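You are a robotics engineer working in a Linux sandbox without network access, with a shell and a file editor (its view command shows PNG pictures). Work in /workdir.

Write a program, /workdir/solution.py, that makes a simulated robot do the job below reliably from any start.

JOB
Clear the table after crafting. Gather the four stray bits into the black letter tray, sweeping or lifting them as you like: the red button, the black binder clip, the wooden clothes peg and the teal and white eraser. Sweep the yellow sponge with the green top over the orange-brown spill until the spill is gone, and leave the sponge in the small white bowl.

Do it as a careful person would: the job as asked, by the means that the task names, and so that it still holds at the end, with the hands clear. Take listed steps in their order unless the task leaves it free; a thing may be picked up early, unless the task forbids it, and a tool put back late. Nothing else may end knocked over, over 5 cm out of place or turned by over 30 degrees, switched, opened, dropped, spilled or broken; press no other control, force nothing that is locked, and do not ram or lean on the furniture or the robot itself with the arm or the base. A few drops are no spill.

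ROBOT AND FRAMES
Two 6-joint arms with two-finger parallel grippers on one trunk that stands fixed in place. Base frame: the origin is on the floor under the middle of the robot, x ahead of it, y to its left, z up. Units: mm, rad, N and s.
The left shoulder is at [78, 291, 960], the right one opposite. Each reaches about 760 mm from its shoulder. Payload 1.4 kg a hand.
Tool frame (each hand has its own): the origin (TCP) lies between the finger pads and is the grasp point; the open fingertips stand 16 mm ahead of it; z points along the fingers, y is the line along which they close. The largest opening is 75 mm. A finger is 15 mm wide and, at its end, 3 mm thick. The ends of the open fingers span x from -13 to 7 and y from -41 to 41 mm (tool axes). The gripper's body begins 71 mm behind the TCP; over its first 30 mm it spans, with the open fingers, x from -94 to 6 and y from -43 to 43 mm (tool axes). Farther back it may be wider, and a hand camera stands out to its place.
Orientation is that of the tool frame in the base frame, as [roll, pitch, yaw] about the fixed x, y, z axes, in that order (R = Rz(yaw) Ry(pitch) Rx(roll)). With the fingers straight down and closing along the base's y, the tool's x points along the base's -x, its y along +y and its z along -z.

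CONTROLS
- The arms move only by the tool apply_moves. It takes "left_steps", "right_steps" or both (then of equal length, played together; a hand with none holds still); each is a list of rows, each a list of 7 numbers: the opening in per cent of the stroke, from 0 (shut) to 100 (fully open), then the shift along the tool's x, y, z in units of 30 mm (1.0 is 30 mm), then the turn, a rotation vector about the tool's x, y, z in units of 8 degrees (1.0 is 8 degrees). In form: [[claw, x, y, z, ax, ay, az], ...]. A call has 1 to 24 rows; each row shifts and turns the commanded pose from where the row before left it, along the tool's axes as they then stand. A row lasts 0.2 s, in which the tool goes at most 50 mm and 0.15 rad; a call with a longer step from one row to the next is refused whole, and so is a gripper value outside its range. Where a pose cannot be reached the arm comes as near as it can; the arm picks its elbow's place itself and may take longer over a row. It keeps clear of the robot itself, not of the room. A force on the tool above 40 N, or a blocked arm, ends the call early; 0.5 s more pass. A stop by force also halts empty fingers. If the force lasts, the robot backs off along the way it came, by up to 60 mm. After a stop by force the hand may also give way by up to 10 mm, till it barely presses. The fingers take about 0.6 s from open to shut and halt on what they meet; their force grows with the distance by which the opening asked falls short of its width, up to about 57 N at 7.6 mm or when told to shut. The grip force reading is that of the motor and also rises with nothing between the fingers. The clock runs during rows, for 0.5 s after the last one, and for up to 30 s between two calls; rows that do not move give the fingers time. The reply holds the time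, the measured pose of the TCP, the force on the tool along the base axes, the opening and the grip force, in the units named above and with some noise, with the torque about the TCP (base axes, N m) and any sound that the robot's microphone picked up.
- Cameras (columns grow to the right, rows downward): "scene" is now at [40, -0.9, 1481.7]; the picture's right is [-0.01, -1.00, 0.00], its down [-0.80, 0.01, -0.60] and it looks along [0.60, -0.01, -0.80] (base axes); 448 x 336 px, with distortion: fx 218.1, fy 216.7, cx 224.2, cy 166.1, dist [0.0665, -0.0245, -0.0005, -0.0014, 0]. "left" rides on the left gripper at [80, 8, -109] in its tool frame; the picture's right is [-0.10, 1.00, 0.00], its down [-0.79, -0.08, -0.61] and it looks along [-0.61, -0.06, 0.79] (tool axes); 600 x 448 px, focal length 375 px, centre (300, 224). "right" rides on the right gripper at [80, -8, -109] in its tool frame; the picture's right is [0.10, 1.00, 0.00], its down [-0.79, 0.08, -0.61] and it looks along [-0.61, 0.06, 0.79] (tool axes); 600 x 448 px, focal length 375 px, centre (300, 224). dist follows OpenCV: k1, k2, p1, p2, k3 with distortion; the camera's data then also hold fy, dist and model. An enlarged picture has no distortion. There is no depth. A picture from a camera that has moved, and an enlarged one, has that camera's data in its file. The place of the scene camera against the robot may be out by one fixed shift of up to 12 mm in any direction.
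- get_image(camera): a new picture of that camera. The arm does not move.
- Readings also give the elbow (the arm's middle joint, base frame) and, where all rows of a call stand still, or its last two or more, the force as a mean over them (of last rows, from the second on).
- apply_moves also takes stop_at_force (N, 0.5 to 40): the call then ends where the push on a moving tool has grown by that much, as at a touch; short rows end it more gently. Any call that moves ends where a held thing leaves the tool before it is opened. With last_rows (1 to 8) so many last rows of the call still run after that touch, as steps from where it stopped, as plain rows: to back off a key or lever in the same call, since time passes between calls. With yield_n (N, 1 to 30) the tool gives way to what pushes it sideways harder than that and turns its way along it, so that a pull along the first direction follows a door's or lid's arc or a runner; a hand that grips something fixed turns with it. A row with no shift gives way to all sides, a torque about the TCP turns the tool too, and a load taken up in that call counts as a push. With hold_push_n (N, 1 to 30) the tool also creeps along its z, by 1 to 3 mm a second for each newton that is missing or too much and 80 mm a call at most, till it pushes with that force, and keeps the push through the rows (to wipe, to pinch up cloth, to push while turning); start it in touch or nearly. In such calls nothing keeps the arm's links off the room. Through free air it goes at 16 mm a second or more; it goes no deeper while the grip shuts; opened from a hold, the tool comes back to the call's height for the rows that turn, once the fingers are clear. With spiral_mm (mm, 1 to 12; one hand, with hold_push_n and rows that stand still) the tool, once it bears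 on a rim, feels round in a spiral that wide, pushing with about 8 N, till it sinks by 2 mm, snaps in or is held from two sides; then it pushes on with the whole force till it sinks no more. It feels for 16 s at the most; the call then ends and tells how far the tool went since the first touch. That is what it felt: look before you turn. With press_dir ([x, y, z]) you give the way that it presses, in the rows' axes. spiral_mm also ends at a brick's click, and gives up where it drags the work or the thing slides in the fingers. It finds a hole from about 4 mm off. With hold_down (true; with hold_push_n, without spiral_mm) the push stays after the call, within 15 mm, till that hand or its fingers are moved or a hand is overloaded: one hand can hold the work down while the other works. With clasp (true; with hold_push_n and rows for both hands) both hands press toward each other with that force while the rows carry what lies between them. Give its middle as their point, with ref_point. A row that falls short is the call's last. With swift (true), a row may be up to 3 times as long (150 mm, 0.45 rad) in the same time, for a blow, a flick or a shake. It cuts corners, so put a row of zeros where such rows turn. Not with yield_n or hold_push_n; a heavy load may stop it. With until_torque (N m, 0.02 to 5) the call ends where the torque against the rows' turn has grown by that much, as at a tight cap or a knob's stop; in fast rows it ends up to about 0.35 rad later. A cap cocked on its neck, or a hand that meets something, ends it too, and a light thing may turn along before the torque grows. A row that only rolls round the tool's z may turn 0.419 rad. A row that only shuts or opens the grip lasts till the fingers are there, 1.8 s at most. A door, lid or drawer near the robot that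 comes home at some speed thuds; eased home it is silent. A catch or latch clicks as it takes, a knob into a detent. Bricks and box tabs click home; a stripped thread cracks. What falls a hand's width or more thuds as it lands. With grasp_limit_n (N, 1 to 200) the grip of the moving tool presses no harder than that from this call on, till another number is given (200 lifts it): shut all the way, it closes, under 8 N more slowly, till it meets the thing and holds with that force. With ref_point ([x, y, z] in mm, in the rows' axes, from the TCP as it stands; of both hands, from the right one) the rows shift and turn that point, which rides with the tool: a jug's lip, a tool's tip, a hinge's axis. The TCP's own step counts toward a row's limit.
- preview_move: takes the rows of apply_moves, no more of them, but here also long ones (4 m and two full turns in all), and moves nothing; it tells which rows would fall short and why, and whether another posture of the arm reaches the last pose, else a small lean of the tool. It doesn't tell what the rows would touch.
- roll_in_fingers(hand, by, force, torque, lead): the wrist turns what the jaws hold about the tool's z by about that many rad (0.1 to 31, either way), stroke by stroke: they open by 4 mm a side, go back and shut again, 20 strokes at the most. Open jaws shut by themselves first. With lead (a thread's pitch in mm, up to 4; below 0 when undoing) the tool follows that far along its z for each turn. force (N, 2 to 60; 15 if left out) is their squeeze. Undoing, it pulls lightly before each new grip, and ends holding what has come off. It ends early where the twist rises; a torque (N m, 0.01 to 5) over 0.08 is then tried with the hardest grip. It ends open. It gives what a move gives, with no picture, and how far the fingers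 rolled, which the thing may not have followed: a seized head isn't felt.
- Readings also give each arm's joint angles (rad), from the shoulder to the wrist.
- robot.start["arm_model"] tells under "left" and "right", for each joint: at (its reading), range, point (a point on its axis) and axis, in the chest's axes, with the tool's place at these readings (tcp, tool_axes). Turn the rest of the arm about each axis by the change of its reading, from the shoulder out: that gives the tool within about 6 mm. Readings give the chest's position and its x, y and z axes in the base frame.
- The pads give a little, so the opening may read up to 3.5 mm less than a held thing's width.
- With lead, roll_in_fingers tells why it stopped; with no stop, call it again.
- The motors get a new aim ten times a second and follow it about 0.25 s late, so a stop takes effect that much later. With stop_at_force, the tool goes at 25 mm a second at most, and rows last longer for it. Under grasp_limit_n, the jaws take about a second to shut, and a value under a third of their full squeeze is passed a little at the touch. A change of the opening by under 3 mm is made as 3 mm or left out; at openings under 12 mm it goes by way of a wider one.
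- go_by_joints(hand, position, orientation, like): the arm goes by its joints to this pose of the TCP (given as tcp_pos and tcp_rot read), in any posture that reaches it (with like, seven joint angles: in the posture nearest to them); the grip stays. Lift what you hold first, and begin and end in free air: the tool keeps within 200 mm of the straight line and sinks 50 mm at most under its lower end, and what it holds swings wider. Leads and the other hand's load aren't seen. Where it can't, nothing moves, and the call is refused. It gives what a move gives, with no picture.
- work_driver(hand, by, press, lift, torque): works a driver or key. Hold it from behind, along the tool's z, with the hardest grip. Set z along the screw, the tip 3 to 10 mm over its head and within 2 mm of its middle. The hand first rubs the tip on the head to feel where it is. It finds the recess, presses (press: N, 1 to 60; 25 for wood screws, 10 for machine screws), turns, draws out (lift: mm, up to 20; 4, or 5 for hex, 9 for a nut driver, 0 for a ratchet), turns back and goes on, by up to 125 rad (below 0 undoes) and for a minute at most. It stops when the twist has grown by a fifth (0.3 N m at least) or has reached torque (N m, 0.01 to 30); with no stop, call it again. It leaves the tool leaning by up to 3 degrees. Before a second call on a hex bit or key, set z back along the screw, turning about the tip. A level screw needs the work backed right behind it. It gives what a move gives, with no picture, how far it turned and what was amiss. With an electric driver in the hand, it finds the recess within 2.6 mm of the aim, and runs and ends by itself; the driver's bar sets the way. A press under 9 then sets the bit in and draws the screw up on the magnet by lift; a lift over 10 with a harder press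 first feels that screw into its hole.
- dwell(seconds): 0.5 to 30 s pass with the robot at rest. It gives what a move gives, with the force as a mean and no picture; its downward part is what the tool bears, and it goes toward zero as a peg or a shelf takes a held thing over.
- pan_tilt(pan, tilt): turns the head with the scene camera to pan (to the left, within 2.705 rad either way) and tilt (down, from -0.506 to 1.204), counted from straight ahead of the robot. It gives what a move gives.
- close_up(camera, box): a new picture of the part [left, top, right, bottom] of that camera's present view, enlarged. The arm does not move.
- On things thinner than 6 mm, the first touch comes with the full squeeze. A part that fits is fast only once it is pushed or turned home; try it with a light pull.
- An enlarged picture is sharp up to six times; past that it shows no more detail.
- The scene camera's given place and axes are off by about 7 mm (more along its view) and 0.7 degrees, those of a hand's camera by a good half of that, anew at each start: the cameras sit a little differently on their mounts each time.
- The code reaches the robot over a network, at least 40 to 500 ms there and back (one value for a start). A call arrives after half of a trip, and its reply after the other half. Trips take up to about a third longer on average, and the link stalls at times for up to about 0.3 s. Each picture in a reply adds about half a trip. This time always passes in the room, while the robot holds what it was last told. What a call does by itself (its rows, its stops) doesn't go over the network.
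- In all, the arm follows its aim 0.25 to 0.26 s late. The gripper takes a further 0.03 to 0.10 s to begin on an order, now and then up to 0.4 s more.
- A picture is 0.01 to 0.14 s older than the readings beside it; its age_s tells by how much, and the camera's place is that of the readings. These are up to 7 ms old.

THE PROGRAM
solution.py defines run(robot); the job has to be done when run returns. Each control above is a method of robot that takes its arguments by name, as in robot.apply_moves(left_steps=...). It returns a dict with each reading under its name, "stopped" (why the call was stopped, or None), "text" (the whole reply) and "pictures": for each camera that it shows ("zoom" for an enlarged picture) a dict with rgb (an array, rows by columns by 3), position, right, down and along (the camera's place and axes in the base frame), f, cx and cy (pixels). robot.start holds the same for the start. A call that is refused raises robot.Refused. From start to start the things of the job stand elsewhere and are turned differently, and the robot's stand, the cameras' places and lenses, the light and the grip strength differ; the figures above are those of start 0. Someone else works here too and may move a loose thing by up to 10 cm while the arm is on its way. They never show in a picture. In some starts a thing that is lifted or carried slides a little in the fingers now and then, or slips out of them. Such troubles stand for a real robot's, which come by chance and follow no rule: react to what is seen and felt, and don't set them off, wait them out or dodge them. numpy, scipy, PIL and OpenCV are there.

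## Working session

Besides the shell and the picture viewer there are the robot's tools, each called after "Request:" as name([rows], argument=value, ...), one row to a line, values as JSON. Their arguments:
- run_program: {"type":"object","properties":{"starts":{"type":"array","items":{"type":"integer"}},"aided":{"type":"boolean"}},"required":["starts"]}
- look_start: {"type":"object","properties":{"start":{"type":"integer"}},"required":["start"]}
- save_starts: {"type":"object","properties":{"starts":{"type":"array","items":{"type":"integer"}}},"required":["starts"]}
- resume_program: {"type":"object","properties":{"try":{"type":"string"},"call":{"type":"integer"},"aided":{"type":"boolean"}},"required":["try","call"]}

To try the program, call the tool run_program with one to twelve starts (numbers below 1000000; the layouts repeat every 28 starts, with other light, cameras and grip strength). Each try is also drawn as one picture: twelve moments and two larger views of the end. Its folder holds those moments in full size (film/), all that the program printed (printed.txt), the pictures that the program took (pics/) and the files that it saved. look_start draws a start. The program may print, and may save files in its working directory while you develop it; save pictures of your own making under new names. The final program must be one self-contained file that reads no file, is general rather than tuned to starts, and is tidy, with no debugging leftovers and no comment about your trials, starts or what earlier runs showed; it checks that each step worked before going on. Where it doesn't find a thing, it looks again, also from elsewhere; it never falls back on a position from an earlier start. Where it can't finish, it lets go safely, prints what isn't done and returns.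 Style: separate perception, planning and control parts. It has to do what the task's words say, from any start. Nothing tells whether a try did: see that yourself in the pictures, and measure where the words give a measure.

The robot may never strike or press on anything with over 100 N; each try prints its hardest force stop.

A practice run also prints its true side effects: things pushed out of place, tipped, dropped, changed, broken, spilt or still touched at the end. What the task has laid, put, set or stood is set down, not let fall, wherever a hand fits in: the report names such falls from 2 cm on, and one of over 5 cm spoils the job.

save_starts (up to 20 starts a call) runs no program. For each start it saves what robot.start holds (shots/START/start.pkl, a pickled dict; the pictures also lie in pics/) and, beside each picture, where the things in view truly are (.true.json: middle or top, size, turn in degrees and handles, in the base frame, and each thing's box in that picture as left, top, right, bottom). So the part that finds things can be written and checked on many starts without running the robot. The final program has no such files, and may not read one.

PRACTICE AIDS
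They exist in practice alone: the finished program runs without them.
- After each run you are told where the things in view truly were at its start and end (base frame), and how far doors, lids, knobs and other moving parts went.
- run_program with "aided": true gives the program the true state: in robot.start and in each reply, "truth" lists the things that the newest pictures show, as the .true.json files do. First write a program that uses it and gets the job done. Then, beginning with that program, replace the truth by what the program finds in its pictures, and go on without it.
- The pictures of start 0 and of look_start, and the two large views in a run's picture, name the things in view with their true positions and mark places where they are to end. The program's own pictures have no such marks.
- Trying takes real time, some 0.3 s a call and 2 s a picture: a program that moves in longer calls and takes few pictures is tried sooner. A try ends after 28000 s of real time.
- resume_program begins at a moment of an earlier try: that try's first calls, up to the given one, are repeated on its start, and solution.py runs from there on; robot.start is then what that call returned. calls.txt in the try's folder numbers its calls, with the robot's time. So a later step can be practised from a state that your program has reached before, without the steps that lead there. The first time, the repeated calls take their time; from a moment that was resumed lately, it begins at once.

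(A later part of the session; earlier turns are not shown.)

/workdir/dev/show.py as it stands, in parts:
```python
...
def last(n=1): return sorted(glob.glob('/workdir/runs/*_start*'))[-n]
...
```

```bash
cd /workdir/dev; cat > moved.py <<'EOF'
"""when did things move?"""
import pickle,sys,numpy as np
run=sys.argv[1]; names=sys.argv[2:] or ['letter tray','small bowl']
L=pickle.load(open('../runs/'+run+'/log.pkl','rb')); last={}
for i,e in enumerate(L):
    r=e[2]
    if 'clock' in r: rd=r
    for t in r.get('truth') or []:
        if t['name'] in names:
            c=np.array(t['centre'])
            if t['name'] not in last or np.linalg.norm(c-last[t['name']])>1.5:
                last[t['name']]=c; s='left' if 'left_steps' in e[1] else 'right'
                print(i,e[0],[k for k in e[1] if 'steps' not in k],t['name'],c,t.get('yaw'),t.get('tilt'),s,rd[s+'_tcp_pos'],rd[s+'_contact_force'],rd[s+'_finger_gap'])
EOF
for r in 018_start24 018_start20 018_start26; do echo $r; python moved.py $r 'letter tray'; done; grep -v "^      {" ../runs/018_start24/trace.txt | cut -c1-150 | head -50; sed -n 25,45p ../runs/018_start26/trace.txt | cut -c1-200
```

```text
018_start24
0 start [] letter tray [490. -50. 792.] -90.0 0 right [301.8, -149.4, 1019.6] [0.4, -1.0, 0.3] 75.0
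103 apply_moves [] letter tray [491. -47. 792.] -91.0 0 left [397.8, -96.4, 787.2] [0.6, 0.1, 4.9] 46.2
154 apply_moves [] letter tray [499. -45. 792.] -91.0 0 left [463.8, -8.6, 785.4] [-1.0, 0.2, 4.9] 46.5
018_start20
0 start [] letter tray [490.   0. 792.] -90.0 0 right [256.9, -95.7, 1016.2] [-0.5, 0.3, -0.7] 75.0
75 apply_moves [] letter tray [488.   2. 792.] -90.0 0 left [485.2, 19.9, 784.4] [-2.0, 0.7, 3.5] 39.4
132 apply_moves [] letter tray [495.   2. 792.] -90.0 0 left [417.1, 12.7, 781.5] [-4.4, 2.7, 5.3] 36.0
158 apply_moves [] letter tray [496.   4. 792.] -90.0 0 left [538.9, 0.4, 794.1] [-1.9, 1.3, 3.9] 46.2
186 apply_moves [] letter tray [494.   3. 792.] -90.0 0 left [409.3, -65.5, 785.3] [-4.1, 3.1, 5.5] 45.7
018_start26
0 start [] letter tray [440. -50. 792.] -90.0 0 right [289.4, -164.5, 1016.2] [-0.1, -0.1, -0.2] 74.9
[4] calibrate []
[4] survey []
[25] survey []
[28] calibrate []
[28] survey []
[47] survey []
[50] survey []
[53] gather ['button']
  open_to t=98.4 tipz 98.3  F [-0.1, 0.7, 0.7] gap 40.0 grip 0.1 
  settle t=104.8 tipz 14.5 err(tool) [-0.3 -1.1 -0.6] rot [ 0.4 -0.1 -0.1] F [0.3, -0.2, 1.6] gap 40.0 grip 0.0 
  settle t=107.5 tipz 15.1 err(tool) [-0.7 -0.6 -1. ] rot [ 0.1 -0.   0.2] F [-0.7, 0.0, 2.8] gap 40.0 grip 0.1 
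  touch_down t=112.4 tipz -4.4  F [-1.0, -0.3, 5.2] gap 40.0 grip 0.7 
  shut t=115.7 tipz -5.0  F [-2.9, 0.7, 5.4] gap 20.7 grip 16.4 
  touch_down t=133.4 tipz 1.4  F [-1.4, 1.8, 5.2] gap 20.7 grip 16.3 
  open_to t=134.5 tipz 0.9  F [-3.8, 3.4, 4.3] gap 39.8 grip 0.6 
[79] gather ['clip']
  open_to t=144.6 tipz 93.7  F [2.3, -2.2, -0.5] gap 45.9 grip 0.1 
  settle t=151.4 tipz 34.2 err(tool) [ 0.6 -0.6  0.6] rot [ 0.1  0.  -0.2] F [1.2, 0.0, 1.2] gap 45.9 grip 0.0 
  touch_down t=158.9 tipz -4.3  F [-0.8, 0.6, 6.2] gap 45.9 grip 0.0 
  shut t=162.7 tipz -4.4  F [-2.4, 1.1, 4.8] gap 20.4 grip 11.5 
  touch_down t=180.5 tipz 2.4  F [-0.8, 0.8, 4.3] gap 20.2 grip 10.6 
  open_to t=181.6 tipz 2.6  F [0.6, 0.1, 4.9] gap 46.2 grip 0.0 
[105] gather ['peg']
  open_to t=190.7 tipz 97.9  F [0.8, -0.4, -0.5] gap 35.6 grip 0.0 
  settle t=200.5 tipz 19.8 err(tool) [ 0.6 -0.4 -0.3] rot [ 0.2  0.1 -0.2] F [0.4, 0.5, 2.2] gap 35.6 grip 0.1 
  touch_down t=205.4 tipz -6.2  F [-2.0, 2.0, 6.2] gap 35.6 grip 0.0 
  shut t=209.1 tipz -5.7  F [-3.2, 1.6, 3.6] gap 12.0 grip 16.8 
  touch_down t=225.6 tipz -0.1  F [-2.6, 2.5, 3.8] gap 12.0 grip 16.7 
  open_to t=226.6 tipz -0.0  F [-2.3, 0.7, 4.1] gap 36.1 grip 0.1 
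[131] gather ['eraser']
  open_to t=237.2 tipz 100.3  F [4.7, -2.1, -0.2] gap 45.9 grip 0.1 
  settle t=243.2 tipz 21.2 err(tool) [-0.8  0.5  0.9] rot [ 0.1 -0.1 -0. ] F [-0.4, 0.3, 2.0] gap 45.9 grip 0.1 
  touch_down t=249.9 tipz -3.2  F [0.1, 0.5, 5.0] gap 45.9 grip 0.2 
  shut t=253.6 tipz -3.7  F [-0.5, 0.0, 6.1] gap 21.6 grip 16.6 
  touch_down t=271.4 tipz 1.2  F [-2.1, 1.5, 3.8] gap 21.6 grip 16.3 
  open_to t=272.5 tipz 1.2  F [-1.0, 0.2, 4.9] gap 46.5 grip 0.1 
[157] survey []
[160] use_sponge []
  open_to t=288.3 tipz 107.2  F [-1.9, -0.3, 0.4] gap 75.0 grip 0.1 
  settle t=293.9 tipz 42.1 err(tool) [0.5 0.2 0.1] rot [-0.2 -0.   0.1] F [-4.3, 1.2, 0.2] gap 75.0 grip 0.1 
  shut t=300.6 tipz 9.5  F [-1.5, 1.8, 2.1] gap 45.1 grip 5.8 
[171] wipe []
  touch_down t=323.4 tipz 11.4  F [-1.5, 0.2, 4.6] gap 39.2 grip 6.6 
  touch_down t=340.5 tipz 13.2  F [-0.9, -0.3, 3.3] gap 39.2 grip 6.3 
  touch_down t=358.0 tipz 12.2  F [-0.3, -0.3, 3.5] gap 39.2 grip 6.4 
  touch_down t=375.0 tipz 13.2  F [-0.8, 0.8, 3.7] gap 39.2 grip 6.4 
  touch_down t=390.8 tipz 12.7  F [-0.4, 0.7, 2.6] gap 39.2 grip 6.3 
  touch_down t=409.2 tipz 12.4  F [-0.2, 0.5, 4.0] gap 39.2 grip 6.7 
[237] check_spill []
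      left 41
  shut t=139.1 tipz 3.5  F [3.6, 0.8, 4.0] gap 12.2 grip 19.4 
  touch_down t=157.2 tipz 11.4  F [-1.2, -0.1, 2.9] gap 12.2 grip 19.0 
  open_to t=158.1 tipz 10.8  F [0.7, -1.1, 3.9] gap 36.3 grip 0.1 
[98] gather ['eraser']
  open_to t=166.3 tipz 96.9  F [2.2, -0.5, -1.0] gap 46.2 grip 0.1 
  settle t=170.6 tipz 21.8 err(tool) [-0.5  1.2  0.2] rot [0.  0.1 0.1] F [-0.1, 0.7, 2.1] gap 46.2 grip 0.0 
  touch_down t=178.3 tipz 0.5  F [-0.6, 0.1, 5.6] gap 46.2 grip 0.0 
  shut t=181.9 tipz 0.4  F [1.0, -0.1, 5.6] gap 21.4 grip 16.9 
  touch_down t=197.4 tipz 74.3  F [2.4, -1.4, 4.7] gap 21.4 grip 16.4 
[117] Setback: something is in the way above the tray's floor.
  touch_down t=220.1 tipz 6.4  F [-2.1, -0.8, 4.6] gap 21.4 grip 16.5 
  open_to t=221.5 tipz 6.5  F [-0.3, -0.1, 0.6] gap 46.5 grip 0.2 
  open_to t=225.1 tipz 95.5  F [-0.7, 1.2, -1.4] gap 74.9 grip 0.1 
[133] survey []
      {'tray': [448.0, -52.0], 'bowl': [522.0, -471.0], 'clip': [438.0, 78.0], 'eraser': [317.0, 292.0], 'sponge': [330.0, -457.0]} in tray ['button', 'peg'] False
[136] gather ['clip']
[136] Setback: there is no way to take the clip.
[136] survey []
      {'tray': [448.0, -53.0], 'bowl': [522.0, -472.0], 'clip': [438.0, 78.0], 'eraser': [317.0, 293.0], 'sponge': [330.0, -457.0]} in tray ['button', 'peg'] False
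[139] gather ['eraser']
  open_to t=243.2 tipz 97.4  F [-0.5, 0.3, 0.1] gap 44.9 grip 0.0 
```

```bash
cd /workdir; ls; ls dev runs | head -100; wc -l dev/p*_*.py
```

```text
dev
pics
runs
shots
solution.py
start0
dev:
__pycache__
build.sh
dbg.py
dump.py
err.py
fit1.py
fit2.py
fk.py
h_left.png
h_right.png
lag.py
m0.png
m1.png
m2.png
m2.py
mont.py
moved.py
o1.txt
o2.txt
p1_base.py
p2_see.py
p3_plan.py
p4_move.py
p5_job.py
pics.py
s4.pkl
show.py
sol.py
t1.py
t_cal.py
t_clip.py
t_crop.py
t_plan.py
t_see.py
t_tip.py
tab.py
tips.py
v.png
v1.py
v2.png
v4.png
v_era.png
xlib.py

runs:
002_start1
004_start0
005_start0
005_start14
005_start17
006_start8
007_start0
007_start1
007_start13
007_start3
007_start4
007_start5
007_start6
007_start7
008_start0
009_start0
010_start1
011_start1
012_start1
013_start1
014_start13
014_start4
015_start13
015_start4
016_start13
017_start1
017_start3
018_start20
018_start24
018_start26
  259 dev/p1_base.py
  518 dev/p2_see.py
  270 dev/p3_plan.py
  180 dev/p4_move.py
  351 dev/p5_job.py
 1578 total
```

```bash
cd /workdir/dev; cat p1_base.py
```

```text
"""Clear the craft table: four stray bits into the letter tray, wipe the spill, sponge into the bowl.

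Geometry    rotations, arm kinematics, and the shapes of the things and of the hand
Perception  finds outlines by colour, fits the shapes to them, and calibrates arms and cameras
Planning    picks viewing poses, grasps, places in the tray and wiping strokes
Control     turns planned poses into guarded moves
Job         the steps of the task, each checked before the next begins

Units are mm, rad and N. Poses are (position, rotation matrix) in the calibrated base frame.
"""
from contextlib import suppress
from dataclasses import dataclass, replace
from functools import cached_property
from itertools import cycle

import cv2
import numpy as np
from scipy.optimize import least_squares
from scipy.spatial.transform import Rotation

# ======================================================================================
# Geometry
# ======================================================================================

TABLE_Z = 760.0                      # the calibration takes up any difference to the real height
UP = np.array([0.0, 0.0, 1.0])
DOWN = np.diag([-1.0, 1.0, -1.0])    # tool axes with the fingers straight down
TIP = 16.0                           # the fingertips stand this far ahead of the TCP
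STROKE = 75.0
WALL = 3.0                           # thickness of the walls and floors of tray and bowl
SIDES = ("left", "right")


def turn(vector):
    return Rotation.from_rotvec(vector).as_matrix()


def turn_vector(matrix):
    return Rotation.from_matrix(matrix).as_rotvec()


def turn_z(angle):
    c, s = np.cos(angle), np.sin(angle)
    zero, one = np.zeros_like(c), np.ones_like(c)
    return np.moveaxis(np.array([[c, -s, zero], [s, c, zero], [zero, zero, one]]), (0, 1), (-2, -1))


def heading(angle):
    return np.stack([np.cos(angle), np.sin(angle), np.zeros_like(angle)], axis=-1)


def wrap(angle):
    return (angle + np.pi) % (2 * np.pi) - np.pi


def square_up(matrix):
    return Rotation.from_matrix(matrix).as_matrix()


def oblong(half_x, half_y, radius, middle=0.0):
    """Plan of a rectangle with rounded corners; a circle if the radius is as large as the halves."""
    angles = (np.arange(24) + 0.5) * np.pi / 12
    rim = np.c_[np.cos(angles), np.sin(angles)]
    return np.sign(rim) * [half_x - radius, half_y - radius] + radius * rim + [middle, 0.0]


def mirrored(half_plan):
    half_plan = np.array(half_plan, float)
    return np.r_[half_plan, half_plan[::-1] * [1, -1]]


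def prism(plan, bottom, top):
    return np.r_[np.c_[plan, np.full(len(plan), bottom)], np.c_[plan, np.full(len(plan), top)]]


@dataclass(frozen=True, eq=False)
class Shape:
    """A thing at rest, with x along its length and z up from the surface below it."""
    colour: str               # the colour class that its outline is made of
    coloured: np.ndarray      # corners of the part that has this colour
    size: tuple               # length, width and height of the whole thing
    marks: np.ndarray = None  # points on its other parts, which tell its ends apart
    sleeve: bool = False      # the colour covers the top and the long sides, but not the ends

    @property
    def radius(self):
        """Of the corners in plan: things as wide as long are round."""
        return self.size[1] / 2 if self.size[0] == self.size[1] else 3.0

    @property
    def body(self):
        return prism(oblong(self.size[0] / 2, self.size[1] / 2, self.radius), 0.0, self.size[2])

    def toppled(self, taper=0.0):
        """The same thing fallen on its side; a wedge that widens by the angle `taper` lies on its flank."""
        length, width, height = self.size
        rotation = turn([0.0, taper, 0.0]) @ turn([np.pi / 2, 0.0, 0.0])
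        shift = np.array([0.0, height / 2, 0.5 - (self.coloured @ rotation.T)[:, 2].min()])
        marks = None if self.marks is None else self.marks @ rotation.T + shift
        return replace(self, coloured=self.coloured @ rotation.T + shift, size=(length, height, width), marks=marks)

    def corners_seen_from(self, eye):
        """Corners of the coloured outline for one or many eye points in the shape's own axes."""
        corners = np.broadcast_to(self.coloured, eye.shape[:-1] + self.coloured.shape).copy()
        if self.sleeve:
            facing = eye[..., None, 1] * np.sign(self.coloured[:, 1]) > self.size[1] / 2 + 0.08 * eye[..., 2:]
            corners[..., 2] = np.where(facing, corners[..., 2], self.coloured[:, 2].max())
        return corners


CLIP_WIRES = np.array([(x, side * (8.0 - 0.37 * x), 12.5 + level * (6.4 + 0.05 * x))
                       for x in np.arange(0.0, -15.0, -2.0) for side in (-1, 1) for level in (-1, 1)])
ERASER_WHITE_END = np.array([(x, y, z) for x in (14.0, 20.0, 26.0) for y in (-5.0, 5.0) for z in (9.0, 12.0)])
CLIP = Shape("black", prism(mirrored([(20.0, 0.8), (3.5, 6.8)]), 0, 25), (40, 26, 25), CLIP_WIRES)
PEG = Shape("wood", prism(mirrored([(36, 2.7), (30, 5.6), (-36, 9.0)]), 0, 10), (72, 17, 10))
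ERASER = Shape("teal", prism(oblong(19.2, 11.2, 0.5, -10.3), 0.5, 12.2), (62, 22, 12), ERASER_WHITE_END, True)
SPONGE = Shape("sponge", prism(oblong(45, 30, 7), 1.5, 31), (90, 60, 32))
SHAPES = {      # the ways in which each thing can lie, the usual one first
    "button": (Shape("red", prism(oblong(10.8, 10.8, 10.8), 0.6, 3.4), (22, 22, 4)),),
    "clip": (CLIP, CLIP.toppled(0.35)),
    "peg": (PEG, PEG.toppled(0.05)),
    "eraser": (ERASER, ERASER.toppled()),
    "sponge": (SPONGE, SPONGE.toppled()),
    "bowl": (Shape("white", prism(oblong(54.3, 54.3, 54.3), 44, 45.5), (110, 110, 46)),),
    "tray": (Shape("dark", prism(oblong(150, 110, 5), 0, 65), (300, 220, 65)),),
}
BITS = ("button", "clip", "peg", "eraser")


@dataclass
class Thing:
    """Where a thing is: x, y and yaw of its shape, which stands on the height `floor`."""
    name: str
    shape: Shape
    place: np.ndarray
    floor: float = TABLE_Z

    @property
    def foot(self):
        return np.r_[self.place[:2], self.floor]

    @property
    def middle(self):
        return self.foot + UP * self.shape.size[2] / 2

    @property
    def yaw(self):
        return self.place[2]

    def to_base(self, points):
        return points @ turn_z(self.yaw).T + self.foot

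    def to_own(self, points):
        return (points - self.foot) @ turn_z(self.yaw)

    def corners_seen_from(self, eye):
        return self.to_base(self.shape.corners_seen_from(self.to_own(eye)))

    def beside(self, points):
        """How far points lie outside the thing's plan (below zero: inside)."""
        beyond = np.abs(self.to_own(points)[..., :2]) - np.array(self.shape.size[:2]) / 2 + self.shape.radius
        return np.linalg.norm(np.maximum(beyond, 0), axis=-1) + np.minimum(beyond.max(axis=-1), 0) - self.shape.radius

    def distance(self, points, from_inside=False):
        """Signed distance of points to the thing as a solid, or to its walls from the inside."""
        flat = -self.beside(points) - WALL if from_inside else self.beside(points)
        above = points[..., 2] - self.floor - self.shape.size[2]
        return np.hypot(np.maximum(flat, 0), np.maximum(above, 0)) + np.minimum(np.maximum(flat, above), 0)


def finger_corners(gap, side):
    """Corners of one finger in the tool frame: a wedge that grows from the tip toward the body."""
    sections = ((0.0, -4.0, 3.0), (66.0, -94.0, 22.0), (87.0, -94.0, 22.0))
    return np.array([(x, side * (gap / 2 + y), TIP - back) for back, heel, thickness in sections
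                     for x in (heel, 7.0) for y in (0.0, thickness)])


HAND_BODY = prism(oblong(50.0, 62.0, 1.0, -44.0), -140.0, -63.0)
HAND_CAMERA = prism(oblong(45.0, 28.0, 1.0, 55.0), -150.0, -92.0)


class Kinematics:
    """One arm. The calibration adds offsets to the joint readings and a shift to the whole arm."""
    USED = [0, 1, 3, 4, 5, 6]
    LIMIT_MARGIN = 0.06
    STRAIGHTEST_ELBOW = 0.6

    def __init__(self, start, side):
        model = start["arm_model"][side]
        chest, axes = np.array(start["chest position"]), np.array(start["chest axes"])
        self.home = np.array(model["at"])[self.USED]
        self.points = np.array(model["point"])[self.USED] @ axes + chest
        self.axes = np.array(model["axis"])[self.USED] @ axes
        self.axes /= np.linalg.norm(self.axes, axis=1, keepdims=True)
        self.tcp = np.array(model["tcp"]) @ axes + chest
        self.tool = square_up((np.array(model["tool_axes"]) @ axes).T)
        self.range = np.array(model["range"])[self.USED]
        self.low, self.high = self.range[:, 0] + self.LIMIT_MARGIN, self.range[:, 1] - self.LIMIT_MARGIN
        self.low[2] = self.STRAIGHTEST_ELBOW
        self.offsets, self.shift = np.zeros(6), np.zeros(3)

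    def _steps(self, joints):
        return turn((self.axes * (joints - self.home)[..., None]).reshape(-1, 3)).reshape(joints.shape + (3, 3))

    def read_pose(self, joints):
        """The pose that the robot reports for these joint readings (one set or many)."""
        steps = self._steps(np.asarray(joints))
        position, rotation = self.tcp, self.tool
        for k in range(5, -1, -1):
            step = steps[..., k, :, :]
            position = (step @ (position - self.points[k])[..., None])[..., 0] + self.points[k]
            rotation = step @ rotation
        return position, rotation

    def true_pose(self, joints):
        position, rotation = self.read_pose(joints + self.offsets)
        return position + self.shift, rotation

    def skeleton(self, joints):
        """Where the six joints truly are."""
        steps, points = self._steps(joints + self.offsets), self.points.copy()
        for k in range(4, -1, -1):
            points[k + 1:] = (points[k + 1:] - self.points[k]) @ steps[k].T + self.points[k]
        return points + self.shift

    def joints_of_reading(self, pose, near):
        return self._solve(self.read_pose, pose, np.asarray(near, float), -np.inf, np.inf)[0]

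    def reach(self, pose, within=0.3):
        """Joint readings that bring the tool truly to a pose (one or many), and whether they get there."""
        azimuth = self.azimuth(pose[0])
        yaw = np.arctan2(-pose[1][..., 0, 1], pose[1][..., 1, 1])
        sense = np.sign(self.axes[0, 2])
        guess = np.stack(np.broadcast_arrays(sense * azimuth, 0.6, 1.4, 1.0, np.pi / 2,
                                             sense * wrap(azimuth - yaw)), axis=-1)
        joints, misses = self._solve(self.true_pose, pose, guess, self.low, self.high)
        return joints, misses < within

    def azimuth(self, point):
        return np.arctan2(point[..., 1] - self.points[0, 1], point[..., 0] - self.points[0, 0])

    @staticmethod
    def _solve(forward, pose, joints, low, high):
        lever, nudge = 200.0, 1e-4
        wanted, wanted_axes = pose[0][..., None, :], pose[1][..., None, :, :]
        step = 0.0
        for _ in range(16):
            joints = np.clip(joints + step, low, high)
            positions, axes = forward(joints[..., None, :] + np.r_[np.zeros((1, 6)), nudge * np.eye(6)])
            twists = np.cross(axes, wanted_axes, axis=-2).sum(axis=-1) / 2
            errors = np.concatenate([wanted - positions, lever * twists], axis=-1)
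            misses = np.linalg.norm(errors[..., 0, :], axis=-1)
            if misses.max() < 0.02:
                break
            slopes = (errors[..., :1, :] - errors[..., 1:, :]) / nudge
            step = np.linalg.solve(slopes @ slopes.swapaxes(-1, -2) + 10 * np.eye(6),
                                   slopes @ errors[..., 0, :, None])[..., 0]
            step /= np.maximum(1.0, np.abs(step).max(axis=-1, keepdims=True) / 0.5)
        return joints, misses
```

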